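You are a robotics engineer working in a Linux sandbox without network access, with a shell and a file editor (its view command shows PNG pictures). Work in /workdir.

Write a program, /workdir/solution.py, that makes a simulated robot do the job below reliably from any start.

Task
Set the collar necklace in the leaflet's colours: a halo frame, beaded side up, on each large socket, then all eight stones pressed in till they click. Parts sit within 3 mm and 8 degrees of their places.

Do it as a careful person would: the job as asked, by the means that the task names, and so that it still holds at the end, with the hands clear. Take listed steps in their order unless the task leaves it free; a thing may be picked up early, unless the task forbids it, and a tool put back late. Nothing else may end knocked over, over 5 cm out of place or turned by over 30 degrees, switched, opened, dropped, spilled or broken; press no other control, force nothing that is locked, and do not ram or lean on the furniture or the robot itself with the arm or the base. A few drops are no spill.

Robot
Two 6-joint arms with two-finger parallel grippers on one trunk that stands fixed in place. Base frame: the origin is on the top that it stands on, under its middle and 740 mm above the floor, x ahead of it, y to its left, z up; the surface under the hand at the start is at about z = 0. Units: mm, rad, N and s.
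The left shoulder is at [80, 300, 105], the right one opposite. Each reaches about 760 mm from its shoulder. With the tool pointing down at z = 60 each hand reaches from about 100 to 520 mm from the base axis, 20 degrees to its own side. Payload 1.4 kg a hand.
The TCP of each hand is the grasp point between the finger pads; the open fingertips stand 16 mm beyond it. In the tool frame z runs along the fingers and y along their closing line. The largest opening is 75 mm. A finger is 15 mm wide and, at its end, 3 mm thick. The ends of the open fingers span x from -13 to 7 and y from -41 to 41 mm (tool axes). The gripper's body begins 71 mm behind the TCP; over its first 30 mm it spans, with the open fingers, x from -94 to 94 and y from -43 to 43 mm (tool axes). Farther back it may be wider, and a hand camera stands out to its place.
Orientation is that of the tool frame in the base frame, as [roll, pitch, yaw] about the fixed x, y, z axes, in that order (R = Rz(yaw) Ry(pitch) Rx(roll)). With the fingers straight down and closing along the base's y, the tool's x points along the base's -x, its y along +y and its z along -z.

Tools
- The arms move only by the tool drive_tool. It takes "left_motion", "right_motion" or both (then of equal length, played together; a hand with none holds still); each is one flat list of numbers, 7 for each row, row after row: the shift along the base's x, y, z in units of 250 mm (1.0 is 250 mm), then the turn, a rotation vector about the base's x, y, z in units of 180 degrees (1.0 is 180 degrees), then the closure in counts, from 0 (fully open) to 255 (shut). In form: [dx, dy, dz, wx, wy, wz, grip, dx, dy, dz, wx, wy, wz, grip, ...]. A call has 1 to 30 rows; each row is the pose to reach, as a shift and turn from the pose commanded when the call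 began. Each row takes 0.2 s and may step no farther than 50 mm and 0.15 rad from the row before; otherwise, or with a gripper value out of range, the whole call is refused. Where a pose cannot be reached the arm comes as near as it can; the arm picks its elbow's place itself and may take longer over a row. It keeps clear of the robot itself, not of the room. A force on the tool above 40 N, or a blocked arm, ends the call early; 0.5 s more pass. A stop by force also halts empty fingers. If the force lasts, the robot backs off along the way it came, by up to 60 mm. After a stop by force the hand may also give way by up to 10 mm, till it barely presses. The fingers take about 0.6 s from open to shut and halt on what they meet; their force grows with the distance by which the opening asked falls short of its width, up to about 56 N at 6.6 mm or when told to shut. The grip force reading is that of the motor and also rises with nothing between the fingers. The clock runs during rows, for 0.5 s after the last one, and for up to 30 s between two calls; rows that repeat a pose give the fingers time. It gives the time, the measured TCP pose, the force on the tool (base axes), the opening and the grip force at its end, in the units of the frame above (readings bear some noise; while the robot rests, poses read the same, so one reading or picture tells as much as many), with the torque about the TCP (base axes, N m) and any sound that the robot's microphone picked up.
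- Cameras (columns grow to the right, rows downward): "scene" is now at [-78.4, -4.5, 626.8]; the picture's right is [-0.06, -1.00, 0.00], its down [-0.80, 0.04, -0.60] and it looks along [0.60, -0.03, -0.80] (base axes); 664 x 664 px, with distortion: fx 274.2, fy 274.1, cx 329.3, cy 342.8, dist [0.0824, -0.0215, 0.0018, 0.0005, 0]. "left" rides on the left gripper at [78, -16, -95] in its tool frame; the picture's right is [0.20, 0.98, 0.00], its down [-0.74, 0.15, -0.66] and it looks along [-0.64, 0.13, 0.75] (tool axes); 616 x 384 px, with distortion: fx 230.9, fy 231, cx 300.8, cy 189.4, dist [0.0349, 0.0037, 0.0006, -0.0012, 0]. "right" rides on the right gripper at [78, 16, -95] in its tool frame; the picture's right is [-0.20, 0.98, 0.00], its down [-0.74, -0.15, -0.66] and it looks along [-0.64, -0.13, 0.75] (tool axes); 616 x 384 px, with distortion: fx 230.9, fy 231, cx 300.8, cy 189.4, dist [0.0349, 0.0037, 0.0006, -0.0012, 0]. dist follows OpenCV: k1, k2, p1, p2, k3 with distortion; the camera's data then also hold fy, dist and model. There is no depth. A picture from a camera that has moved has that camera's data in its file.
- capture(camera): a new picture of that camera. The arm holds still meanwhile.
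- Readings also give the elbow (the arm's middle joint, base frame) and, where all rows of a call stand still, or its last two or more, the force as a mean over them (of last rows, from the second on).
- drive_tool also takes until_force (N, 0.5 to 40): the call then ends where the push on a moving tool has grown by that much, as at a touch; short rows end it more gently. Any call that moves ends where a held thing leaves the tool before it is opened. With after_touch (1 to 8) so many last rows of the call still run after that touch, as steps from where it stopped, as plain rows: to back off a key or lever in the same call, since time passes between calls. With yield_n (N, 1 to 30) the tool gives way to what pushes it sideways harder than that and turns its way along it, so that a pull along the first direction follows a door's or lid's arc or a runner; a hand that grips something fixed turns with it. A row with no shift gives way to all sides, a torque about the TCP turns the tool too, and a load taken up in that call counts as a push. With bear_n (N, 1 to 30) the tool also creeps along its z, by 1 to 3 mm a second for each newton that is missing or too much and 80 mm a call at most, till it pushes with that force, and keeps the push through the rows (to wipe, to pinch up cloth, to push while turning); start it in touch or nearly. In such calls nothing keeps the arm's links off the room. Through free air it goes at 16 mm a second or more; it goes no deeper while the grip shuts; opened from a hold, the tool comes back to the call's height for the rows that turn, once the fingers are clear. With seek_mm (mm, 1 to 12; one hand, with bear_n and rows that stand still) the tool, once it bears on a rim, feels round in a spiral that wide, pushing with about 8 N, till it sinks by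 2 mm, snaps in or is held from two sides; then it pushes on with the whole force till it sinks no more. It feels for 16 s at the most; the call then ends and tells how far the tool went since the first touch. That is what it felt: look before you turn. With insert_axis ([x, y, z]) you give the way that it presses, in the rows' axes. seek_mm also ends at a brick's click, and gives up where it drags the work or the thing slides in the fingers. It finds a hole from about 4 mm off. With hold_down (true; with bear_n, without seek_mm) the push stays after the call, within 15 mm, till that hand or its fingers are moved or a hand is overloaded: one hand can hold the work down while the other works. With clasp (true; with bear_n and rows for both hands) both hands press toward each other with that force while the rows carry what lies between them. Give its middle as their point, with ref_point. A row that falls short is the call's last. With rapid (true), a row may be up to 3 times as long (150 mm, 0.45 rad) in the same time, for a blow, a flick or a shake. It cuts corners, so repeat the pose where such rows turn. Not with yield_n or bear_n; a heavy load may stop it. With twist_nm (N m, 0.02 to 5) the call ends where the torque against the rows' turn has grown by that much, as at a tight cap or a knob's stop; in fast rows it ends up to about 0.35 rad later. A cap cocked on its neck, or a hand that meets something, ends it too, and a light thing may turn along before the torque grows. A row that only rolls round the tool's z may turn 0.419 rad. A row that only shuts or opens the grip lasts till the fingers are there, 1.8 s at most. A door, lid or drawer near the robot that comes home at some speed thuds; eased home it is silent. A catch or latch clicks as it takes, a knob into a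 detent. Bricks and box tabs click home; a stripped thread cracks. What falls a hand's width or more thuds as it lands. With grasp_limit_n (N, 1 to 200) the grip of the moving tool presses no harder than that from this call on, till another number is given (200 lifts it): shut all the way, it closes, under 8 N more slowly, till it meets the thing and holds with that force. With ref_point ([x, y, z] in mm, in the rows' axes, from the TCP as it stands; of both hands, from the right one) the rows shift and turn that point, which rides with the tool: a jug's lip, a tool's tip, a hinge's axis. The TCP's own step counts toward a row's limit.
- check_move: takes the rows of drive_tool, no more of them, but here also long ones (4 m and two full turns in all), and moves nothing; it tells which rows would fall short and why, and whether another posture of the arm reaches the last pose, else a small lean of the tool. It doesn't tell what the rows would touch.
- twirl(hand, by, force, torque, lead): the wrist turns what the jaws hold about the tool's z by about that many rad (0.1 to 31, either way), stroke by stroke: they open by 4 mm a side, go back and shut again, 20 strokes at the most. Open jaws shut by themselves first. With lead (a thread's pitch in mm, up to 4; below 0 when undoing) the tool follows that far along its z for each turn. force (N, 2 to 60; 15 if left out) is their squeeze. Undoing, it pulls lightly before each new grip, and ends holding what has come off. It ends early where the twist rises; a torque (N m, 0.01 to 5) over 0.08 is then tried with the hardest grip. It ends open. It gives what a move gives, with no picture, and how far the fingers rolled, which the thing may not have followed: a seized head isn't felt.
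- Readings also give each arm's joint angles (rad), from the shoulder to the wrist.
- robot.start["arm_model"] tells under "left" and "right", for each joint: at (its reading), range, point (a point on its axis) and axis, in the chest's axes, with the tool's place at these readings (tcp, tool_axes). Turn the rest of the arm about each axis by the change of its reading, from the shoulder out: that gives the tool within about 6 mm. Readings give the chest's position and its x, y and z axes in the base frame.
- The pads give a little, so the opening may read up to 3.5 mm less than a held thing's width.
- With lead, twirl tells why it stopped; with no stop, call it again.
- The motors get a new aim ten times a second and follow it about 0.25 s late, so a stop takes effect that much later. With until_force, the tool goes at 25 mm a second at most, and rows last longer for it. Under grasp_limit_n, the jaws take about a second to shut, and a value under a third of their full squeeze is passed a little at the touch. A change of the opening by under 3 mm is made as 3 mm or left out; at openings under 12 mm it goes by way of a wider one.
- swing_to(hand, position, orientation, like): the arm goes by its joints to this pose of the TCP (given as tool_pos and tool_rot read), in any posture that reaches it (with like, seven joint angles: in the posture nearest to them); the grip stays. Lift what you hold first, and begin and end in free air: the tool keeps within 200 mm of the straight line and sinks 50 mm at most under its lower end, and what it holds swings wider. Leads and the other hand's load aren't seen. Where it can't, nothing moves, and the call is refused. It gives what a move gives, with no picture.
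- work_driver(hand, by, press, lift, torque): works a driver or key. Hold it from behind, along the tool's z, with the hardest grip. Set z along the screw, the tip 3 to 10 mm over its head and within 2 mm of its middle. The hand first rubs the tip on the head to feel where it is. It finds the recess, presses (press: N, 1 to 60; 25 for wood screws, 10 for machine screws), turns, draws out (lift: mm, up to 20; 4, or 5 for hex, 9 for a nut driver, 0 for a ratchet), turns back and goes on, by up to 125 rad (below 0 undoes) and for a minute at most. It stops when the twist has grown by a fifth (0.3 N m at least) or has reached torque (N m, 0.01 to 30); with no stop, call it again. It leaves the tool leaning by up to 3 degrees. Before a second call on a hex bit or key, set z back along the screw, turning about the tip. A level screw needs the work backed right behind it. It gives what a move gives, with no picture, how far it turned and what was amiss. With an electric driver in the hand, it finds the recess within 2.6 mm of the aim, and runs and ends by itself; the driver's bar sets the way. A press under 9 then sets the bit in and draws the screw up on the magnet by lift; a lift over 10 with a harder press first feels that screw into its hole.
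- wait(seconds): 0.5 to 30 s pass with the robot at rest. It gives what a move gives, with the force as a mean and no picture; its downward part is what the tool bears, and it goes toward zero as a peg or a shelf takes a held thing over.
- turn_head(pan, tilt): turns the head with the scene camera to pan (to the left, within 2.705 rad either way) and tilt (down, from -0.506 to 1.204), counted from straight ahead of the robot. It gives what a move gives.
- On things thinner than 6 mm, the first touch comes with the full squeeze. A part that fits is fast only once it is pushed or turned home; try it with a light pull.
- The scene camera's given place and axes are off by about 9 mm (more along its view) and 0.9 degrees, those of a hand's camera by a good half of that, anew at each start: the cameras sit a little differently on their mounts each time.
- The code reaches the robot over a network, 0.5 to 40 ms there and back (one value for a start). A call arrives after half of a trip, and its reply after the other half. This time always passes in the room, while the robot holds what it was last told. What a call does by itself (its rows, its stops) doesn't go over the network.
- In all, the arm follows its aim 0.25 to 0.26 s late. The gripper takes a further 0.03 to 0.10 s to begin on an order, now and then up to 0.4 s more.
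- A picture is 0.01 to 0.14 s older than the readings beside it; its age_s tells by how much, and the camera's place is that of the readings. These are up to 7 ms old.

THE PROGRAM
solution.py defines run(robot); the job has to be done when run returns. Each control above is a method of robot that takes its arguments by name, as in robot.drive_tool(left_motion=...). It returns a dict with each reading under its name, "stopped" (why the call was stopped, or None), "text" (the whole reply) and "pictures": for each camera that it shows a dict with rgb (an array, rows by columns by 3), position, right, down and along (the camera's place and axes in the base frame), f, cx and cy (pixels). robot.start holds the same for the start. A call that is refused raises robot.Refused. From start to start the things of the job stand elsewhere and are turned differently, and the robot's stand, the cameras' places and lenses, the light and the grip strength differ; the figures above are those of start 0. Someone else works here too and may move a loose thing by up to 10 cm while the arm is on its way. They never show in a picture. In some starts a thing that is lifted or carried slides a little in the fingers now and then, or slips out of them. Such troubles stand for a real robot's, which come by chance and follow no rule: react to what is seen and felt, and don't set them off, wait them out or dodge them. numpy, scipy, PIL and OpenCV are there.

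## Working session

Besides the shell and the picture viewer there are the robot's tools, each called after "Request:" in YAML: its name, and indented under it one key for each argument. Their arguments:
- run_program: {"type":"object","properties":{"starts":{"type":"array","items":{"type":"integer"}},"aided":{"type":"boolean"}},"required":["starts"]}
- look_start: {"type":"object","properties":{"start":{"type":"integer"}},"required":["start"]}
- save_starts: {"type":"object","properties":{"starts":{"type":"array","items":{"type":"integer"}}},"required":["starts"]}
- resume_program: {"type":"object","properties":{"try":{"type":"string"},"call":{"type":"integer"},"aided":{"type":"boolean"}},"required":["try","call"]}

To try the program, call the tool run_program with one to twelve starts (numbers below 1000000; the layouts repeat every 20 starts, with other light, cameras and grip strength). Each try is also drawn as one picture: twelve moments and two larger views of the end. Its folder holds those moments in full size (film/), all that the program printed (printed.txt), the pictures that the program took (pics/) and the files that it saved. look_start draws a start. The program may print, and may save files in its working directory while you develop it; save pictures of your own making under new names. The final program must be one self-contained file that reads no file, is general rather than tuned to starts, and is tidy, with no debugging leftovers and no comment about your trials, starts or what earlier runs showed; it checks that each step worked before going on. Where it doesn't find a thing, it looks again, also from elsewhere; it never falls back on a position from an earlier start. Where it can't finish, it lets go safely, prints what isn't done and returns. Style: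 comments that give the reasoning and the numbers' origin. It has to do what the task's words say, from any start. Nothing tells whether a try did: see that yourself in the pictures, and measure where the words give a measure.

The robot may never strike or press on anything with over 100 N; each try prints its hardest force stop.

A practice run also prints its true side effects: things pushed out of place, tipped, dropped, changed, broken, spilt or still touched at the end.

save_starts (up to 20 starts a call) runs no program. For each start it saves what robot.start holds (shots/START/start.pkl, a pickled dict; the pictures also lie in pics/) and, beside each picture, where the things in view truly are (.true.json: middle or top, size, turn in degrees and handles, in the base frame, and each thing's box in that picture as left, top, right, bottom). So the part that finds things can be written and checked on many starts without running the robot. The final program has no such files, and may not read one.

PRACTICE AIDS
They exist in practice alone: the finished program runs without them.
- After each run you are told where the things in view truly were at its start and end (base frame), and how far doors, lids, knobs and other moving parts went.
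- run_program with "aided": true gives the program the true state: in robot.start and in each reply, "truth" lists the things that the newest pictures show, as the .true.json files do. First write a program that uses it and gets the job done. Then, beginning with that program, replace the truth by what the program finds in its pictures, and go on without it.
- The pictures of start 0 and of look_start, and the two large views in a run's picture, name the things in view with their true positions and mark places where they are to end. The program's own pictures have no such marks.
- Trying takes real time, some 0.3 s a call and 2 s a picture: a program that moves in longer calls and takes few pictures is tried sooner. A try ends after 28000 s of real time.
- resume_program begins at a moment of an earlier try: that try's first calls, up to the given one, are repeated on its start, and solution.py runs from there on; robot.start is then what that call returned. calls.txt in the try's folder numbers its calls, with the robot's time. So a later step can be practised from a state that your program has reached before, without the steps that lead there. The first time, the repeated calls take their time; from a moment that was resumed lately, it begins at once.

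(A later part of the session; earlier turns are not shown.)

```bash
cd /workdir; python3 - <<'EOF'
import pickle,numpy as np
from scipy.spatial.transform import Rotation as Ro
for run in ['004_start8','004_start13']:
    st,L=pickle.load(open(f'runs/{run}/log.pkl','rb'))
    prev=0;n=0
    for i,(tag,r) in enumerate(L):
        if tag!='go':continue
        h,p,R,g=r['cmd']
        e=np.linalg.norm(np.array(r[h+'_tool_pos'])-p)
        extra=[k for k in r if k not in st and k not in('cmd',) and 'allow' not in k]
        if extra or abs(e-prev)>8:
            print(run,i,h,p.round(),round(e,1),r[h+'_joint angles'],{k:r[k] for k in extra})
            n+=1
            if n==1: print(r['text'])
        prev=e
EOF
grep right runs/004_start13/printed.txt | sed -n 28,95p | cut -c1-110
```

```text
004_start8 2 right [ 376. -112.   52.] 11.5 [0.436, 0.785, 0.0, 1.075, 1.524, 1.485, 0.332] {'right hand out of reach, approached as far as the arm can': 'row 7 (row 7: joint 4 at its end (1 is at the shoulder); short by 7.0 mm and 0.017 rad)'}
time_s: 3.3
left_tool_pos: [392.3, 294.6, 113.6]
left_tool_rot: [-3.132, -0.035, -3.14]
left_contact_force: [0.1, -1.0, 0.0]
left_wrist_torque: [0.02, 0.0, 0.01]
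left_grip_width: 75.1
left_gripper_force: 0.1
left_joint angles: [0.01, 0.442, 0.0, 1.335, 1.4, 1.562, 0.01]
left_elbow: [192.9, 299.0, 344.1]
right_tool_pos: [375.4, -121.7, 57.8]
right_tool_rot: [3.14, -0.256, -3.047]
right_contact_force: [-10.2, -4.6, -1.3]
right_wrist_torque: [-0.05, -0.07, 0.03]
right_grip_width: 75.1
right_gripper_force: 0.0
right_joint angles: [0.436, 0.785, 0.0, 1.075, 1.524, 1.485, 0.332]
right_elbow: [247.1, -213.1, 292.0]
right hand out of reach, approached as far as the arm can: row 7 (row 7: joint 4 at its end (1 is at the shoulder); short by 7.0 mm and 0.017 rad)
right joints allow a turn about the tool's z of: [1.745, -2.443]
chest position: [0.0, 0.1, 105.0]
chest axes: [[1.0, 0.0, 0.0], [0.0, 1.0, 0.0], [0.0, 0.0, 1.0]]
head pan, tilt: [-0.023, 0.826]
004_start8 4 right [ 324. -131.  110.] 7.0 [0.627, 0.276, 0.0, 1.567, 1.299, 1.555, -0.583] {'left_mean force': [0.22, -0.01, 0.19], 'right_mean force': [3.01, 1.79, 1.08]}
004_start8 6 right [316. -47.  52.] 9.4 [0.686, 0.438, 0.0, 1.55, 1.131, 1.571, 0.74] {'left_mean force': [0.0, 0.11, 0.16], 'right_mean force': [0.05, -0.92, 1.58]}
004_start8 8 right [362. -78.  86.] 20.2 [0.658, 0.726, 0.0, 1.065, 1.525, 1.569, 0.105] {'right hand out of reach, approached as far as the arm can': 'row 6 (row 6: joint 4 at its end (1 is at the shoulder); short by 9.0 mm and 0.122 rad)'}
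004_start8 10 right [410. -54.  52.] 22.3 [0.614, 0.695, 0.0, 1.225, 1.145, 1.545, 0.143] {'left_mean force': [0.11, -0.19, -0.15], 'right_mean force': [6.02, 4.48, 0.61]}
004_start8 12 right [ 288. -118.   95.] 13.9 [0.653, 0.131, 0.0, 1.831, 1.084, 1.545, 0.164] {'left_mean force': [0.02, -0.08, 0.33], 'right_mean force': [4.05, 1.79, 1.12]}
004_start8 14 right [ 268. -191.   52.] 19.7 [0.552, 0.11, 0.0, 2.063, 1.054, 1.569, -0.122] {'left_mean force': [0.1, 0.09, 0.23], 'right_mean force': [2.33, 2.29, 1.01]}
004_start8 16 right [272. -46.  79.] 19.6 [0.82, 0.194, 0.0, 1.819, 1.045, 1.618, 1.086] {'left_mean force': [-0.02, 0.1, 0.36], 'right_mean force': [-1.32, -2.71, -1.25]}
004_start8 18 right [390. -19.  52.] 17.6 [0.668, 0.621, 0.0, 1.319, 1.098, 1.616, 0.881] {'left_mean force': [-0.05, 0.01, -0.19], 'right_mean force': [-5.88, -3.87, -1.27]}
004_start8 20 right [278. -20. 109.] 16.5 [0.899, 0.279, 0.0, 1.592, 1.082, 1.576, 0.393] {'left_mean force': [0.19, 0.02, 0.21], 'right_mean force': [3.21, 3.73, 1.34]}
004_start8 22 right [ 401. -169.   52.] 21.2 [0.333, 0.391, 0.0, 1.676, 0.981, 1.566, 0.387] {'left_mean force': [0.12, 0.3, -0.15], 'right_mean force': [-4.73, -1.67, -0.57]}
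004_start8 24 right [350. -58. 106.] 17.9 [0.67, 0.429, 0.0, 1.41, 1.201, 1.562, 0.407] {'left_mean force': [0.13, -0.12, 0.0], 'right_mean force': [-4.59, -3.92, -2.12]}
004_start8 26 right [415. -15.  52.] 21.4 [0.667, 0.6, 0.0, 1.342, 1.031, 1.703, 1.04] {'left_mean force': [-0.16, -0.08, -0.29], 'right_mean force': [-4.02, -3.79, -0.65]}
004_start8 28 right [ 403. -151.   76.] 18.8 [0.41, 0.459, 0.0, 1.497, 1.096, 1.538, 0.082] {'left_mean force': [-0.18, -0.08, 0.08], 'right_mean force': [4.97, 2.63, 0.47]}
004_start8 30 right [347.  -4.  52.] 19.3 [0.75, 0.525, 0.0, 1.475, 1.054, 1.611, 1.016] {'left_mean force': [0.08, -0.09, 0.07], 'right_mean force': [-3.7, -3.39, -0.96]}
004_start8 32 right [417. -18. 102.] 31.5 [0.564, 0.822, 0.0, 0.86, 1.527, 1.428, 1.152] {'right hand out of reach, approached as far as the arm can': 'row 4 (row 4: joint 4 at its end (1 is at the shoulder); short by 12.0 mm and 0.07 rad)'}
004_start8 34 right [388. -76.  52.] 31.9 [0.571, 0.436, 0.0, 1.653, 0.956, 1.653, 1.114] {'left_mean force': [-0.07, -0.38, 0.26], 'right_mean force': [4.54, 2.79, 0.36]}
004_start8 36 right [413. -54.  75.] 30.1 [0.579, 0.525, 0.0, 1.407, 1.094, 1.649, 0.997] {'left_mean force': [-0.11, -0.17, 0.0], 'right_mean force': [-5.25, -3.68, -1.77]}
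004_start8 38 right [416. -91.  52.] 26.8 [0.632, 0.763, 0.0, 1.136, 1.328, 1.611, -0.463] {'left_mean force': [-0.01, 0.28, 0.18], 'right_mean force': [-2.07, -2.32, 0.26]}
004_start8 40 right [ 416. -118.   58.] 33.6 [0.447, 0.442, 0.0, 1.62, 0.983, 1.641, 0.977] {'left_mean force': [-0.09, -0.06, -0.08], 'right_mean force': [4.21, 2.65, 0.27]}
004_start8 42 right [397. -12.  52.] 29.0 [0.742, 0.689, 0.0, 1.23, 1.108, 1.485, -0.307] {'left_mean force': [0.02, -0.01, 0.07], 'right_mean force': [-5.46, -5.65, -1.42]}
004_start8 44 right [307. -74.  87.] 32.3 [0.824, 0.457, 0.0, 1.513, 1.258, 1.569, -0.148] {'left_mean force': [-0.22, -0.11, -0.3], 'right_mean force': [4.46, 3.65, 0.44]}
004_start8 46 right [ 404. -165.   52.] 31.6 [0.431, 0.396, 0.0, 1.691, 0.988, 1.463, -0.641] {'left_mean force': [0.05, -0.21, -0.16], 'right_mean force': [-1.05, 0.11, 0.4]}
004_start8 48 right [295.   4. 105.] 31.5 [0.904, 0.316, 0.0, 1.593, 1.192, 1.693, 1.667] {'left_mean force': [0.03, 0.08, 0.07], 'right_mean force': [-2.32, -4.91, -2.15]}
004_start8 50 right [ 381. -107.   52.] 28.2 [0.564, 0.344, 0.0, 1.749, 0.873, 1.426, -0.412] {'left_mean force': [-0.36, 0.05, -0.06], 'right_mean force': [-1.16, 0.48, 0.71]}
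004_start8 52 right [377. -22.  67.] 31.0 [0.712, 0.541, 0.0, 1.417, 1.042, 1.585, 0.539] {'left_mean force': [-0.18, -0.12, -0.3], 'right_mean force': [-2.88, -3.26, -0.68]}
004_start8 147 right [ 300. -330.  125.] 27.7 [-0.178, -0.148, 0.0, 2.016, 1.145, 1.527, 0.026] {}
004_start8 148 left [323. 295. 125.] 3.3 [0.021, 0.148, 0.0, 1.67, 1.33, 1.566, 0.017] {}
004_start8 150 left [317. -96.  52.] 5.1 [0.881, 0.892, 0.0, 0.827, 1.422, 1.536, 1.419] {'left_mean force': [-5.49, 7.4, -2.09], 'right_mean force': [1.76, 0.52, -0.08]}
004_start8 152 left [334. -48.  67.] 8.8 [0.833, 0.89, 0.0, 0.812, 1.456, 1.56, 0.822] {'left_mean force': [2.65, -4.01, -0.18], 'right_mean force': [1.57, 0.56, -0.07]}
004_start8 154 left [283.  93.  52.] 3.8 [0.637, 0.255, 0.0, 1.836, 1.061, 1.569, 1.014] {'left_mean force': [3.63, -3.08, 0.8], 'right_mean force': [1.43, 0.63, -0.2]}
004_start8 156 left [308. -98. 109.] 76.6 [0.873, 0.777, 0.0, 0.899, 1.529, 1.555, 0.538] {'left hand out of reach, approached as far as the arm can': 'row 7 (row 7: joint 4 at its end (1 is at the shoulder); short by 16.0 mm and 0.087 rad)'}
004_start8 158 left [321. -33.  52.] 74.1 [0.707, 0.438, 0.0, 1.672, 1.0, 1.58, 1.115] {'left_mean force': [3.57, -3.46, 0.09], 'right_mean force': [1.24, 0.35, -0.19]}
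004_start8 160 left [335. -43.  80.] 76.6 [0.789, 0.581, 0.0, 1.325, 1.203, 1.545, -0.096] {'left_mean force': [-4.32, 5.15, -1.68], 'right_mean force': [1.56, 0.37, -0.07]}
004_start8 162 left [401. -13.  52.] 71.8 [0.602, 0.604, 0.0, 1.375, 1.011, 1.442, -0.22] {'left_mean force': [-1.48, 0.27, 0.86], 'right_mean force': [1.04, 0.65, -0.22]}
004_start8 164 left [290.  55.  96.] 71.4 [0.541, 0.089, 0.0, 1.932, 1.07, 1.58, 1.098] {'left_mean force': [3.33, -2.53, 1.08], 'right_mean force': [1.26, 0.28, 0.02]}
004_start8 166 left [330.  69.  52.] 71.4 [0.426, 0.182, 0.0, 1.984, 0.929, 1.587, 1.311] {'left_mean force': [0.33, -0.68, 1.71], 'right_mean force': [1.47, 0.42, -0.32]}
004_start8 168 left [381. -89.  96.] 82.0 [0.661, 0.86, 0.0, 0.82, 1.536, 1.485, 1.175] {'left hand out of reach, approached as far as the arm can': 'row 6 (row 6: joint 4 at its end (1 is at the shoulder); short by 7.0 mm and 0.017 rad)'}
004_start8 170 left [271. -79.  52.] 83.1 [0.885, 0.321, 0.0, 1.843, 0.955, 1.611, 1.887] {'left_mean force': [3.73, -3.3, 0.1], 'right_mean force': [1.35, 0.29, 0.01]}
004_start8 172 left [ 418. -105.   65.] 89.8 [0.749, 1.133, 0.0, 0.433, 1.557, 1.545, 0.094] {'left hand out of reach, approached as far as the arm can': 'row 14 (row 14: joint 4 at its end (1 is at the shoulder); short by 8.0 mm and 0.07 rad)'}
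004_start8 174 left [315.  12.  52.] 83.2 [0.501, 0.4, 0.0, 1.798, 1.084, 1.403, 1.278] {'left_mean force': [4.01, -2.65, -0.33], 'right_mean force': [0.97, 0.23, -0.17]}
004_start8 176 left [288.  29.  84.] 84.8 [0.625, 0.145, 0.0, 1.936, 1.009, 1.564, 0.789] {'left_mean force': [3.83, -1.77, 1.22], 'right_mean force': [0.92, 0.46, -0.08]}
004_start8 178 left [ 403. -130.   52.] 87.3 [0.771, 1.061, 0.0, 0.586, 1.426, 1.557, 0.426] {'left_mean force': [-0.41, 0.69, 0.68], 'right_mean force': [1.0, 0.4, -0.26]}
004_start8 180 left [383. -44.  69.] 87.9 [0.649, 0.567, 0.0, 1.426, 1.044, 1.571, 0.667] {'left_mean force': [4.23, -3.64, -0.01], 'right_mean force': [0.89, -0.05, 0.23]}
004_start8 182 left [ 326. -122.   52.] 87.3 [0.885, 0.719, 0.0, 1.218, 1.141, 1.562, 0.49] {'left_mean force': [-4.26, 5.48, -0.99], 'right_mean force': [1.11, 0.17, 0.25]}
004_start8 184 left [318.  14.  94.] 81.9 [0.604, 0.202, 0.0, 1.826, 1.052, 1.593, 1.164] {'left_mean force': [2.98, -2.8, 0.71], 'right_mean force': [1.16, 0.37, -0.04]}
004_start8 186 left [329.  48.  52.] 82.7 [0.473, 0.332, 0.0, 1.827, 1.035, 1.543, 0.899] {'left_mean force': [-0.55, -0.56, 1.68], 'right_mean force': [0.94, 0.1, -0.1]}
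004_start8 188 left [344.  71.  73.] 82.8 [0.4, 0.187, 0.0, 1.93, 0.974, 1.583, 1.126] {'left_mean force': [3.15, -2.17, 0.8], 'right_mean force': [0.99, 0.03, -0.06]}
004_start8 190 left [ 291. -116.   52.] 87.9 [0.929, 0.426, 0.0, 1.684, 1.014, 1.628, 2.026] {'left_mean force': [-2.21, 4.27, 0.38], 'right_mean force': [1.01, 0.72, 0.29]}
004_start8 192 left [388. -14.  50.] 81.4 [0.473, 0.564, 0.0, 1.541, 1.127, 1.382, 1.567] {'left_mean force': [-6.04, 1.44, -1.11], 'right_mean force': [0.66, 0.28, 0.16]}
004_start8 194 left [405. -96.  52.] 86.5 [0.688, 0.682, 0.0, 1.278, 1.136, 1.611, 1.634] {'left_mean force': [-4.86, 4.2, -0.75], 'right_mean force': [0.95, 0.04, 0.03]}
004_start8 196 left [275. -28.  99.] 83.0 [0.785, 0.211, 0.0, 1.785, 1.08, 1.599, 1.114] {'left_mean force': [3.68, -2.47, 1.06], 'right_mean force': [1.19, 0.07, -0.13]}
004_start8 198 left [312. -12.  52.] 84.3 [0.75, 0.353, 0.0, 1.78, 0.92, 1.529, 0.108] {'left_mean force': [-1.13, -0.57, 0.88], 'right_mean force': [1.18, 0.27, 0.01]}
004_start8 200 left [ 338. -103.   90.] 88.3 [0.873, 0.702, 0.0, 1.1, 1.288, 1.531, 0.019] {'left_mean force': [-4.74, 5.98, -2.08], 'right_mean force': [0.72, 0.16, -0.01]}
004_start13 2 right [326. -62.  52.] 3.9 [0.604, 0.721, 0.0, 1.201, 1.452, 1.438, 0.489] {'left_mean force': [0.41, -0.19, 0.14], 'right_mean force': [-5.02, -3.92, -1.47]}
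time_s: 4.7
left_tool_pos: [396.7, 295.4, 112.4]
left_tool_rot: [-3.136, -0.017, -3.138]
left_contact_force: [0.8, -0.6, -0.1]
left_mean force: [0.41, -0.19, 0.14]
left_wrist_torque: [-0.02, 0.02, -0.01]
left_grip_width: 75.0
left_gripper_force: 0.0
left_joint angles: [0.009, 0.442, 0.0, 1.335, 1.382, 1.564, 0.012]
left_elbow: [192.9, 299.0, 343.9]
right_tool_pos: [326.6, -64.7, 54.5]
right_tool_rot: [3.136, -0.267, -3.043]
right_contact_force: [-4.8, -2.9, -0.5]
right_mean force: [-5.02, -3.92, -1.47]
right_wrist_torque: [-0.03, -0.05, 0.07]
right_grip_width: 75.0
right_gripper_force: 0.1
right_joint angles: [0.604, 0.721, 0.0, 1.201, 1.452, 1.438, 0.489]
right_elbow: [220.0, -190.1, 303.0]
right joints allow a turn about the tool's z of: [1.571, -2.618]
chest position: [-0.1, -0.3, 104.9]
chest axes: [[1.0, 0.0, 0.0], [0.0, 1.0, 0.0], [0.0, 0.0, 1.0]]
head pan, tilt: [-0.033, 1.096]
004_start13 4 right [274. -81. 110.] 1.4 [0.843, 0.3, 0.0, 1.545, 1.306, 1.562, -0.367] {'left_mean force': [-0.11, -0.25, 0.11], 'right_mean force': [3.62, 3.18, 1.52]}
004_start13 6 right [266.   3.  52.] 4.7 [0.873, 0.473, 0.0, 1.51, 1.152, 1.567, 0.923] {'left_mean force': [-0.01, 0.05, 0.06], 'right_mean force': [-1.36, -2.61, -0.11]}
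004_start13 8 right [312. -28.  86.] 22.3 [0.827, 0.735, 0.0, 1.056, 1.522, 1.543, 0.312] {'right hand out of reach, approached as far as the arm can': 'row 5 (row 5: joint 4 at its end (1 is at the shoulder); short by 3.0 mm and 0.035 rad)'}
004_start13 10 right [360.  -4.  52.] 26.0 [0.778, 0.691, 0.0, 1.243, 1.126, 1.545, 0.344] {'left_mean force': [0.08, -0.16, 0.1], 'right_mean force': [4.7, 5.04, 0.44]}
004_start13 12 right [238. -68.  95.] 21.9 [0.894, 0.152, 0.0, 1.831, 1.061, 1.55, 0.44] {'left_mean force': [0.29, 0.14, -0.22], 'right_mean force': [3.45, 2.37, 0.92]}
004_start13 14 right [ 218. -141.   52.] 23.1 [0.82, 0.11, 0.0, 2.079, 1.037, 1.552, 0.183] {'left_mean force': [0.1, -0.1, -0.25], 'right_mean force': [0.82, 1.88, 0.23]}
004_start13 16 right [222.   4.  79.] 21.8 [1.045, 0.257, 0.0, 1.754, 1.058, 1.637, 1.342] {'left_mean force': [0.1, 0.24, -0.22], 'right_mean force': [-1.54, -3.98, -1.06]}
004_start13 18 right [340.  31.  52.] 20.8 [0.84, 0.63, 0.0, 1.311, 1.108, 1.625, 1.087] {'left_mean force': [0.08, -0.27, 0.07], 'right_mean force': [-4.86, -4.41, -1.3]}
004_start13 20 right [228.  30. 109.] 21.6 [1.091, 0.37, 0.0, 1.491, 1.105, 1.607, 0.616] {'left_mean force': [0.07, -0.03, 0.04], 'right_mean force': [2.24, 4.56, 1.32]}
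004_start13 22 right [ 351. -119.   52.] 21.1 [0.536, 0.312, 0.0, 1.78, 0.942, 1.581, 0.627] {'left_mean force': [0.16, 0.0, -0.19], 'right_mean force': [-0.64, 0.04, 1.09]}
004_start13 24 right [300.  -8. 106.] 20.0 [0.864, 0.44, 0.0, 1.393, 1.208, 1.58, 0.637] {'left_mean force': [-0.09, -0.12, 0.13], 'right_mean force': [-3.18, -4.1, -1.9]}
004_start13 26 right [365.  35.  52.] 24.2 [0.845, 0.623, 0.0, 1.314, 1.063, 1.728, 1.25] {'left_mean force': [-0.23, -0.07, 0.17], 'right_mean force': [-3.89, -4.02, -0.69]}
004_start13 28 right [ 353. -101.   76.] 24.1 [0.599, 0.393, 0.0, 1.604, 1.058, 1.548, 0.305] {'left_mean force': [-0.05, 0.07, 0.01], 'right_mean force': [2.62, 2.49, -0.38]}
004_start13 30 right [297.  46.  52.] 21.5 [0.939, 0.569, 0.0, 1.41, 1.079, 1.627, 1.237] {'left_mean force': [0.15, -0.03, 0.01], 'right_mean force': [-3.36, -5.11, -0.98]}
004_start13 32 right [367.  32. 102.] 23.5 [0.703, 0.822, 0.0, 0.853, 1.524, 1.377, 1.372] {'left_mean force': [-0.27, 0.09, -0.16], 'right_mean force': [-4.62, -3.2, -1.59]}
004_start13 34 right [338. -26.  52.] 23.5 [0.742, 0.454, 0.0, 1.606, 1.016, 1.634, 1.368] {'left_mean force': [0.34, -0.21, -0.11], 'right_mean force': [3.72, 2.89, 0.49]}
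004_start13 36 right [363.  -4.  75.] 21.1 [0.74, 0.562, 0.0, 1.335, 1.161, 1.632, 1.237] {'left_mean force': [-0.13, -0.01, 0.12], 'right_mean force': [-4.35, -4.54, -1.28]}
004_start13 38 right [366. -41.  52.] 18.8 [0.787, 0.848, 0.0, 0.976, 1.445, 1.613, -0.22] {'left_mean force': [0.05, -0.36, -0.09], 'right_mean force': [1.49, 0.85, 1.18]}
004_start13 40 right [366. -68.  58.] 26.3 [0.616, 0.429, 0.0, 1.625, 1.023, 1.627, 1.229] {'left_mean force': [-0.12, -0.3, -0.11], 'right_mean force': [4.61, 3.16, 0.57]}
004_start13 42 right [347.  38.  52.] 17.8 [0.892, 0.808, 0.0, 1.005, 1.241, 1.52, -0.08] {'left_mean force': [-0.07, -0.03, 0.15], 'right_mean force': [-5.5, -6.49, -1.81]}
004_start13 44 right [257. -24.  87.] 24.1 [0.984, 0.578, 0.0, 1.328, 1.368, 1.562, 0.094] {'left_mean force': [-0.07, -0.37, 0.25], 'right_mean force': [2.96, 3.32, 0.61]}
004_start13 46 right [ 354. -115.   52.] 23.5 [0.621, 0.415, 0.0, 1.662, 1.019, 1.496, -0.367] {'left_mean force': [-0.04, -0.19, 0.04], 'right_mean force': [4.36, 3.8, 0.3]}
004_start13 48 right [245.  54. 105.] 20.7 [1.07, 0.401, 0.0, 1.449, 1.264, 1.66, 1.913] {'left_mean force': [-0.03, 0.01, 0.25], 'right_mean force': [-2.01, -4.52, -1.55]}
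004_start13 50 right [331. -57.  52.] 22.0 [0.756, 0.389, 0.0, 1.676, 0.916, 1.475, -0.14] {'left_mean force': [-0.03, 0.05, 0.05], 'right_mean force': [0.78, 1.55, 0.7]}
004_start13 52 right [327.  28.  67.] 20.1 [0.862, 0.621, 0.0, 1.271, 1.145, 1.588, 0.77] {'left_mean force': [-0.33, -0.03, -0.15], 'right_mean force': [-4.03, -5.31, -1.36]}
004_start13 148 left [273. 296. 125.] 1.6 [0.014, -0.044, 0.0, 1.869, 1.325, 1.569, 0.014] {}
004_start13 150 left [267. -46.  52.] 4.6 [0.901, 0.541, 0.0, 1.421, 1.175, 1.536, 1.436] {'left_mean force': [-3.13, 4.4, -1.11], 'right_mean force': [-2.57, 0.98, -1.43]}
004_start13 152 left [284.   2.  67.] 7.3 [0.84, 0.539, 0.0, 1.398, 1.229, 1.564, 0.834] {'left_mean force': [-0.25, -0.87, -2.11], 'right_mean force': [-2.32, 0.99, -1.68]}
004_start13 154 left [233. 143.  52.] 3.4 [0.59, -0.014, 0.0, 2.124, 1.037, 1.569, 0.97] {'left_mean force': [2.4, -1.5, 0.49], 'right_mean force': [-2.07, 0.96, -1.21]}
004_start13 156 left [258. -48. 109.] 29.2 [0.97, 0.67, 0.0, 1.033, 1.522, 1.546, 0.358] {'left hand out of reach, approached as far as the arm can': 'row 9 (row 9: joint 4 at its end (1 is at the shoulder); short by 9.0 mm and 0.052 rad)'}
004_start13 158 left [271.  17.  52.] 29.0 [0.789, 0.347, 0.0, 1.752, 1.037, 1.571, 0.922] {'left_mean force': [3.12, -4.17, 0.55], 'right_mean force': [-2.57, 1.22, -1.96]}
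004_start13 160 left [285.   7.  80.] 29.8 [0.899, 0.449, 0.0, 1.487, 1.192, 1.559, -0.257] {'left_mean force': [-2.92, 4.75, -1.8], 'right_mean force': [-2.22, 0.95, -1.39]}
004_start13 162 left [351.  37.  52.] 30.8 [0.688, 0.452, 0.0, 1.59, 0.974, 1.477, -0.407] {'left_mean force': [2.66, -2.85, 0.7], 'right_mean force': [-2.44, 1.08, -1.17]}
004_start13 164 left [240. 105.  96.] 25.5 [0.625, -0.009, 0.0, 1.984, 1.143, 1.571, 0.908] {'left_mean force': [2.53, -2.55, 1.31], 'right_mean force': [-1.97, 1.11, -1.41]}
004_start13 166 left [280. 119.  52.] 26.4 [0.48, 0.063, 0.0, 2.072, 0.979, 1.574, 1.091] {'left_mean force': [0.26, -0.85, 1.87], 'right_mean force': [-2.1, 1.11, -1.16]}
004_start13 168 left [331. -39.  96.] 30.6 [0.726, 0.763, 0.0, 0.949, 1.525, 1.459, 0.955] {'left_mean force': [-5.17, 4.81, -2.27], 'right_mean force': [-2.12, 0.82, -1.26]}
004_start13 170 left [221. -29.  52.] 29.0 [0.967, 0.276, 0.0, 1.845, 1.019, 1.583, 1.679] {'left_mean force': [3.43, -3.36, 0.55], 'right_mean force': [-1.81, 1.22, -1.34]}
004_start13 172 left [368. -55.  65.] 26.7 [0.838, 0.96, 0.0, 0.675, 1.478, 1.562, -0.168] {'left_mean force': [-6.45, 5.94, -2.22], 'right_mean force': [-1.9, 1.16, -0.99]}
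004_start13 174 left [265.  62.  52.] 31.2 [0.567, 0.354, 0.0, 1.82, 1.152, 1.374, 0.99] {'left_mean force': [4.32, -2.81, 0.03], 'right_mean force': [-1.64, 1.1, -0.99]}
004_start13 176 left [238.  79.  84.] 28.4 [0.744, 0.099, 0.0, 1.918, 1.108, 1.56, 0.559] {'left_mean force': [3.24, -2.2, 1.24], 'right_mean force': [-1.45, 0.43, -1.19]}
004_start13 178 left [353. -80.  52.] 27.9 [0.86, 1.025, 0.0, 0.6, 1.487, 1.562, 0.168] {'left_mean force': [-5.03, 6.97, -1.82], 'right_mean force': [-1.78, 0.98, -0.98]}
004_start13 180 left [333.   6.  69.] 29.5 [0.74, 0.538, 0.0, 1.407, 1.138, 1.574, 0.407] {'left_mean force': [4.63, -4.27, 0.91], 'right_mean force': [-1.35, 0.78, -0.76]}
004_start13 182 left [276. -72.  52.] 29.1 [0.986, 0.7, 0.0, 1.197, 1.216, 1.567, 0.244] {'left_mean force': [-3.7, 5.9, -1.6], 'right_mean force': [-1.66, 0.81, -0.86]}
004_start13 184 left [268.  64.  94.] 28.9 [0.682, 0.178, 0.0, 1.799, 1.152, 1.573, 0.89] {'left_mean force': [3.5, -3.52, 1.25], 'right_mean force': [-1.45, 0.91, -0.74]}
004_start13 186 left [279.  98.  52.] 27.8 [0.555, 0.278, 0.0, 1.85, 1.105, 1.517, 0.632] {'left_mean force': [-0.24, -1.12, 1.51], 'right_mean force': [-1.53, 1.06, -0.81]}
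004_start13 188 left [294. 121.  73.] 27.6 [0.466, 0.136, 0.0, 1.925, 1.07, 1.567, 0.843] {'left_mean force': [3.36, -2.35, 0.61], 'right_mean force': [-1.24, 0.6, -0.66]}
004_start13 190 left [241. -66.  52.] 29.9 [0.981, 0.4, 0.0, 1.663, 1.063, 1.581, 1.73] {'left_mean force': [-2.6, 4.25, -1.33], 'right_mean force': [-1.49, 0.8, -0.64]}
004_start13 192 left [338.  36.  50.] 29.8 [0.501, 0.508, 0.0, 1.58, 1.159, 1.356, 1.241] {'left_mean force': [-3.89, 1.74, -0.4], 'right_mean force': [-1.15, 0.89, -0.71]}
004_start13 194 left [355. -46.  52.] 27.3 [0.737, 0.66, 0.0, 1.255, 1.197, 1.576, 1.332] {'left_mean force': [-5.54, 4.66, -1.29], 'right_mean force': [-1.41, 0.59, -0.63]}
004_start13 196 left [225.  22.  99.] 29.2 [0.887, 0.195, 0.0, 1.759, 1.164, 1.574, 0.869] {'left_mean force': [3.29, -3.07, 1.64], 'right_mean force': [-1.36, 0.44, -0.58]}
004_start13 198 left [262.  38.  52.] 27.5 [0.878, 0.281, 0.0, 1.808, 0.991, 1.552, -0.113] {'left_mean force': [-0.27, -1.32, 1.38], 'right_mean force': [-1.39, 0.62, -0.66]}
004_start13 200 left [288. -53.  90.] 29.3 [0.981, 0.649, 0.0, 1.124, 1.342, 1.553, -0.223] {'left_mean force': [-4.18, 6.09, -2.37], 'right_mean force': [-1.03, 0.65, -0.45]}
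right cmd [283.  -2.  55.] err [-14.4   8.2 -15.7] [  2.   -4.7 -15.9] F [2.5, 2.7, 0.1] w 31.2 None 69.5
right cmd [284.  -2.  55.] err [-15.4   8.2 -15.7] [  2.   -4.7 -15.9] F [2.0, 1.4, -0.5] w 31.2 None 70.3
right cmd [285.  -2.  55.] err [-16.3   8.1 -15.7] [  2.   -4.7 -15.9] F [1.2, 0.6, -0.3] w 31.2 None 71.0
right cmd [286.  -2.  55.] err [-17.    7.9 -15.7] [  2.   -4.7 -15.9] F [0.9, -0.4, -1.4] w 31.2 None 71.7
right cmd [287.  -2.  55.] err [-17.4   7.9 -15.6] [  2.   -4.7 -16. ] F [-1.3, -1.4, -1.6] w 31.2 None 72.4
right cmd [288.  -2.  55.] err [-18.4   7.9 -15.5] [  2.   -4.7 -16. ] F [-1.2, -1.3, -0.9] w 31.2 None 73.2
right cmd [289.  -2.  55.] err [-18.4   8.4 -14.8] [  2.1  -4.8 -16.1] F [-0.8, -2.0, -0.5] w 31.2 None 73.9
right cmd [290.  -2.  55.] err [-18.2   8.9 -14.1] [  2.2  -5.  -16.1] F [-1.9, -2.6, -1.8] w 31.2 None 74.6
right cmd [291.  -2.  55.] err [-18.7   9.3 -13. ] [  2.4  -5.  -16.2] F [-3.7, -3.3, -1.7] w 31.2 None 75.4
right cmd [292.  -2.  55.] err [-18.4   9.9 -11.3] [  2.5  -5.  -16.2] F [-2.8, -2.9, -1.4] w 31.2 None 76.1
right cmd [293.  -2.  55.] err [-18.1  10.  -10.9] [  2.6  -5.1 -16.3] F [-3.5, -3.5, 0.0] w 31.2 None 76.8
right cmd [291.  -2.  55.] err [-16.5  10.3 -10.7] [  2.7  -5.2 -16.3] F [-1.9, -3.2, -0.3] w 31.2 None 77.6
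right cmd [289.  -2.  55.] err [-15.4  11.  -10.4] [  2.7  -5.2 -16.2] F [-0.7, -1.1, -0.5] w 31.2 None 78.3
right cmd [287.  -2.  55.] err [-14.1  10.8 -10.8] [  2.6  -5.2 -16. ] F [1.7, 2.3, 0.7] w 31.2 None 79.1
right cmd [285.  -2.  55.] err [-13.   10.3 -11.9] [  2.5  -5.  -15.9] F [2.2, 0.7, 1.3] w 31.2 None 79.8
right cmd [283.  -2.  55.] err [-14.    8.3 -14. ] [  2.   -4.7 -15.9] F [2.6, 2.4, 1.2] w 31.2 None 80.5
right cmd [281.  -2.  55.] err [-14.9   8.3 -15.7] [  1.7  -4.5 -15.9] F [2.8, 3.1, 0.8] w 31.2 None 81.3
right cmd [279.  -2.  55.] err [-15.1   7.7 -16.3] [  1.7  -4.5 -15.9] F [3.2, 3.0, 1.2] w 31.2 None 82.0
right cmd [277.  -2.  55.] err [-15.    8.4 -15.2] [  1.8  -4.6 -15.9] F [3.7, 3.7, 0.3] w 31.2 None 82.8
right cmd [275.  -2.  55.] err [-14.2   8.  -15.8] [  1.7  -4.5 -15.9] F [3.9, 3.6, -0.3] w 31.2 None 83.5
right cmd [279.  -2.  55.] err [-17.4   7.7 -16. ] [  1.7  -4.5 -16. ] F [1.9, 0.9, -1.8] w 31.2 None 84.2
right cmd [283.  -2.  55.] err [-19.1   8.1 -14.3] [  2.   -4.6 -16.1] F [-1.1, -1.9, -1.5] w 31.2 None 85.0
right cmd [283.  -1.  55.] err [-18.7   7.5 -14. ] [  2.   -4.8 -16.2] F [-2.0, -1.0, -0.5] w 31.2 None 85.8
right cmd [283.   0.  55.] err [-17.6   8.1 -12.3] [  2.4  -4.9 -16.2] F [-2.3, -1.8, -0.5] w 31.2 None 86.5
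right cmd [283.   1.  55.] err [-17.1   8.4 -11.1] [  2.5  -5.  -16.2] F [-1.9, -2.3, -1.2] w 31.2 None 87.2
right cmd [283.   2.  55.] err [-17.2   7.6 -11.1] [  2.5  -5.  -16.1] F [-2.1, -2.2, -0.6] w 31.2 None 87.9
right cmd [283.   3.  55.] err [-16.8   8.5 -10.3] [  2.7  -5.1 -16. ] F [-3.7, -3.4, -1.2] w 31.2 None 88.7
right cmd [283.   4.  55.] err [-16.3   8.4 -10.9] [  2.7  -5.1 -15.9] F [-2.3, -2.8, -0.7] w 31.2 None 89.4
right cmd [283.   5.  55.] err [-15.7   8.1 -10.5] [  2.7  -5.1 -15.9] F [-1.4, -3.3, -1.3] w 31.2 None 90.1
right cmd [283.   6.  55.] err [-14.9   8.  -10.2] [  2.7  -5.1 -15.9] F [-2.6, -4.2, -2.4] w 31.2 None 90.9
right cmd [283.   7.  55.] err [-14.8   7.8  -9.7] [  2.8  -5.2 -15.9] F [1.2, -0.9, 0.2] w 31.2 None 91.6
right cmd [283.   8.  55.] err [-15.   7. -10.] [  2.7  -5.1 -15.9] F [-1.9, -4.2, -0.1] w 31.2 None 92.3
right cmd [283.   6.  55.] err [-15.    8.9  -9.9] [  2.7  -5.1 -15.9] F [-0.2, -1.2, -0.2] w 31.2 None 93.1
right cmd [283.   4.  55.] err [-14.6  10.6 -10. ] [  2.7  -5.1 -15.9] F [0.7, 1.7, 1.4] w 31.2 None 93.8
right cmd [283.   2.  55.] err [-15.8   9.5 -12.7] [  2.3  -4.8 -16.1] F [1.2, 2.6, 1.0] w 31.2 None 94.6
right cmd [283.   0.  55.] err [-16.4  10.4 -13.6] [  2.   -4.8 -16.2] F [1.6, 2.7, 0.3] w 31.2 None 95.3
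right cmd [283.  -2.  55.] err [-16.7  11.1 -14.5] [  1.9  -4.6 -16.2] F [2.4, 4.0, 1.4] w 31.2 None 96.0
right cmd [283.  -4.  55.] err [-17.7  11.3 -16.4] [  1.7  -4.5 -16.2] F [1.5, 3.6, -1.5] w 31.2 None 96.8
right cmd [283.  -6.  55.] err [-16.6  11.5 -15.6] [  1.7  -4.6 -16.3] F [2.1, 3.4, -0.3] w 31.2 None 97.5
right cmd [283.  -8.  55.] err [-17.2  11.1 -16.3] [  1.7  -4.6 -16.3] F [3.3, 6.6, 0.6] w 31.2 None 98.3
right cmd [283. -10.  55.] err [-16.7  11.1 -15.3] [  1.7  -4.6 -16.3] F [2.2, 3.4, 0.5] w 31.2 None 99.0
right cmd [283.  -6.  55.] err [-17.5   7.5 -15.2] [  1.8  -4.6 -16.2] F [-1.1, 0.2, -1.1] w 31.2 None 99.7
right cmd [283.  -2.  55.] err [-17.1   5.9 -13.7] [  2.1  -4.8 -16.1] F [-3.6, -4.3, -1.3] w 31.2 None 100.5
right cmd [283.  -2.  56.] err [-16.2   7.3 -12.7] [  2.4  -4.9 -16.1] F [-1.6, -2.2, -0.4] w 31.2 None 101.2
right cmd [283.  -2.  57.] err [-16.3   7.2 -13.2] [  2.4  -4.9 -16.1] F [-2.2, -3.8, -0.8] w 31.2 None 102.0
right cmd [283.  -2.  58.] err [-16.4   7.1 -14.2] [  2.2  -4.8 -16.1] F [-1.5, -2.2, -1.1] w 31.2 None 102.7
right cmd [283.  -2.  59.] err [-16.7   6.8 -14.4] [  2.1  -4.9 -16.1] F [-1.7, -2.5, -1.6] w 31.2 None 103.4
right cmd [283.  -2.  60.] err [-16.6   6.9 -14.6] [  2.1  -4.9 -16.1] F [-1.6, -2.9, -2.7] w 31.2 None 104.2
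right cmd [283.  -2.  61.] err [-15.9   7.5 -14.3] [  2.2  -4.9 -16.1] F [-1.7, -2.3, -1.2] w 31.2 None 104.9
right cmd [283.  -2.  62.] err [-15.8   7.5 -14.7] [  2.2  -4.9 -16.1] F [-0.6, -1.5, -0.7] w 31.2 None 105.6
right cmd [283.  -2.  63.] err [-16.    7.4 -14.7] [  2.1  -4.9 -16.1] F [-1.6, -2.3, -2.4] w 31.2 None 106.4
right cmd [283.  -2.  64.] err [-16.3   7.5 -14.7] [  2.   -4.8 -16. ] F [-1.9, -1.8, -1.4] w 31.2 None 107.1
right cmd [283.  -2.  65.] err [-16.    7.2 -15.1] [  2.   -4.8 -16.1] F [-3.1, -4.0, -2.4] w 31.2 None 107.9
right cmd [283.  -2.  63.] err [-15.9   7.9 -12.5] [  2.1  -4.9 -16. ] F [0.5, -1.5, 0.1] w 31.2 None 108.7
right cmd [283.  -2.  61.] err [-15.5   8.5 -10.6] [  2.2  -4.8 -16.1] F [1.3, -0.1, 0.0] w 31.2 None 109.4
right cmd [283.  -2.  59.] err [-15.1   9.   -9.5] [  2.5  -5.  -16.1] F [1.5, 1.6, 1.4] w 31.2 None 110.2
right cmd [283.  -2.  57.] err [-14.6   9.2  -8.7] [  2.6  -5.1 -16. ] F [0.4, 0.3, 1.9] w 31.2 None 110.9
right cmd [283.  -2.  55.] err [-15.    9.5  -8.7] [  2.7  -5.1 -16. ] F [0.9, 1.0, 0.5] w 31.2 None 111.6
right cmd [283.  -2.  53.] err [-14.5   9.9  -7.1] [  2.8  -5.3 -16. ] F [0.4, 0.7, 1.1] w 31.2 None 112.4
right cmd [283.  -2.  51.] err [-14.8   9.4  -7.1] [  2.8  -5.2 -16. ] F [-0.3, -1.9, 1.3] w 31.2 None 113.1
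right cmd [283.  -2.  49.] err [-14.5   9.9  -5.6] [  2.9  -5.3 -16. ] F [0.0, -0.2, 1.6] w 31.2 None 113.9
right cmd [283.  -2.  47.] err [-14.3  10.6  -6.1] [  3.   -5.3 -16. ] F [0.9, -0.3, 1.9] w 31.2 None 114.6
right cmd [283.  -2.  51.] err [-14.8  10.1  -9.9] [  2.9  -5.2 -16. ] F [0.1, -1.8, 0.3] w 31.2 None 115.3
right cmd [283.  -2.  55.] err [-16.4   7.5 -13.5] [  2.2  -4.8 -16. ] F [-1.4, -2.6, -0.5] w 31.2 None 116.1
right cmd [283.  -2. 115.] err [-16.1   7.2 -19.4] [  1.5  -4.4 -16. ] F [0.2, -0.2, -2.0] w 31.2 None 117.3
right cmd [ 300. -330.  125.] err [-18.2   9.7 -12.6] [  1.8  -5.3 -16.5] F [-3.0, 1.4, -1.1] w 75.0 None 120.
```

```bash
cd /workdir; cat > dev/kin0.py <<'EOF'
import pickle,numpy as np
from scipy.spatial.transform import Rotation as Ro
np.set_printoptions(precision=3,suppress=True,linewidth=150)
def fk(m,q):
    R=np.eye(3);t=np.zeros(3)
    for j in range(7):
        a=np.array(m['axis'][j])
        if np.linalg.norm(a)<.5: continue
        a=a/np.linalg.norm(a)
        Rj=Ro.from_rotvec(a*(q[j]-m['at'][j])).as_matrix();p=np.array(m['point'][j])
        t=t+R@(p-Rj@p);R=R@Rj
    return R@np.array(m['tcp'])+t+[0,0,105],R@np.array(m['tool_axes']).T
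for run in ['004_start8','004_start13']:
    st,L=pickle.load(open(f'runs/{run}/log.pkl','rb'))
    for h in ['left','right']:
        E=[];C=[]
        last=None
        for tag,r in L:
            if tag=='go':
                last=r
                if r['cmd'][0]!=h: continue
                p,R=fk(st['arm_model'][h],r[h+'_joint angles'])
                Rm=Ro.from_euler('xyz',r[h+'_tool_rot']).as_matrix()
                E.append(np.r_[p-r[h+'_tool_pos'],np.degrees(Ro.from_matrix(R@Rm.T).as_rotvec())])
            elif tag=='cap' and h in r['pictures']:
                P=r['pictures'][h];Rm=Ro.from_euler('xyz',last[h+'_tool_rot']).as_matrix()
                C.append(np.r_[Rm.T@(P['position']-last[h+'_tool_pos']),Rm.T@P['right'],Rm.T@P['along']])
        E=np.array(E);C=np.array(C);print(run,h,E.mean(0),E.std(0));print('  cam',C.mean(0),C.std(0)[:3])
        m=st['arm_model'][h]
        # axes at zero-ish configuration
        q0=[0,0,0,np.pi/2,np.pi/2,np.pi/2,0]
        print('  home',*fk(m,q0))
EOF
python3 dev/kin0.py
```

```text
004_start8 left [-0.113 -0.058 -0.026 -0.007  0.034 -0.005] [0.25  0.27  0.298 0.068 0.074 0.052]
  cam [ 77.128 -16.386 -94.801   0.203   0.979  -0.001  -0.643   0.134   0.754] [0.18  0.416 0.167]
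  home [280.993 300.013 188.747] [[-1.  0. -0.]
 [ 0.  1. -0.]
 [ 0. -0. -1.]]
004_start8 right [-0.007 -0.073 -0.059 -0.003  0.004 -0.014] [0.256 0.234 0.251 0.052 0.059 0.062]
  cam [ 76.936  15.869 -93.976  -0.203   0.979  -0.001  -0.643  -0.132   0.754] [0.333 0.439 0.188]
  home [ 281.009 -300.038  188.696] [[-1.  0. -0.]
 [ 0.  1.  0.]
 [ 0.  0. -1.]]
004_start13 left [-0.059 -0.157 -0.05  -0.017  0.023 -0.011] [0.202 0.22  0.23  0.051 0.054 0.051]
  cam [ 78.392 -15.99  -94.892   0.202   0.979   0.001  -0.643   0.132   0.754] [0.155 0.335 0.139]
  home [281.026 299.954 188.689] [[-1.  0. -0.]
 [ 0.  1.  0.]
 [ 0.  0. -1.]]
004_start13 right [ 0.019 -0.033 -0.059  0.002 -0.002  0.003] [0.26  0.234 0.248 0.057 0.059 0.054]
  cam [ 78.561  16.486 -94.324  -0.204   0.979   0.001  -0.643  -0.134   0.754] [0.312 0.283 0.175]
  home [ 281.047 -300.06   188.722] [[-1.  0.  0.]
 [ 0.  1. -0.]
 [-0. -0. -1.]]
```

```bash
cd /workdir; cat > dev/lib0.py <<'EOF'
import pickle,numpy as np,cv2
from scipy.spatial.transform import Rotation as Ro
from scipy.optimize import least_squares
from scipy.ndimage import map_coordinates
np.set_printoptions(precision=2,suppress=True,linewidth=170)
class View:
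    def __init__(s,P):
        s.rgb=P['rgb'];s.f=np.array([P['f'],P['fy']]);s.c=np.array([P['cx'],P['cy']]);s.d=np.array(P['dist'])
        U,_,Vt=np.linalg.svd(np.c_[P['right'],P['down'],P['along']]);s.R=U@Vt;s.t=np.array(P['position'],float)
        s.R0=s.R.copy();s.t0=s.t.copy()
    def pix(s,C):
        x=C[...,0]/C[...,2];y=C[...,1]/C[...,2];r=x*x+y*y;k1,k2,p1,p2,k3=s.d
        g=1+r*(k1+r*(k2+r*k3))
        return np.stack([x*g+2*p1*x*y+p2*(r+2*x*x),y*g+p1*(r+2*y*y)+2*p2*x*y],-1)*s.f+s.c
    def project(s,X,R=None,t=None):
        return s.pix((X-(s.t if t is None else t))@(s.R if R is None else R))
    def rays(s,uv):
        K=np.array([[s.f[0],0,s.c[0]],[0,s.f[1],s.c[1]],[0,0,1]])
        n=cv2.undistortPoints(np.array(uv,float).reshape(-1,1,2),K,s.d).reshape(-1,2)
        return np.c_[n,np.ones(len(n))]@s.R.T
    def onplane(s,uv,z):
        d=s.rays(uv);return s.t+d*((z-s.t[2])/d[:,2])[:,None]
    def top(s,c,hx,hy,z,res):
        xs=c[0]+np.arange(hx,-hx,-res);ys=c[1]+np.arange(hy,-hy,-res)
        X=np.stack(np.broadcast_arrays(xs[:,None],ys[None],z),-1)
        C=(X-s.t)@s.R;uv=s.pix(C).astype('f4');uv[(C[...,2]<1)|(np.hypot(C[...,0],C[...,1])>1.7*C[...,2])]=-10
        return cv2.remap(s.rgb,uv[...,0],uv[...,1],cv2.INTER_CUBIC)
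def load(run):
    st,L=pickle.load(open(f'/workdir/runs/{run}/log.pkl','rb'));out=[];last=st
    for tag,r in L:
        if tag=='go': last=r
        if tag=='cap':
            for h,P in r['pictures'].items():
                v=View(P);v.h=h;v.read=last;out.append(v)
    return st,out
EOF
python3 - <<'EOF'
import sys;sys.path.insert(0,'dev')
from lib0 import *
st,V=load('003_start0')
ims=[V[i].top([317,-102],160,270,12,.6) for i in (0,3,13,8)]
cv2.imwrite('/tmp/a.png',np.vstack([np.hstack(ims[:2]),np.hstack(ims[2:])])[:,:,::-1])
EOF
```

```text
(no output)
```

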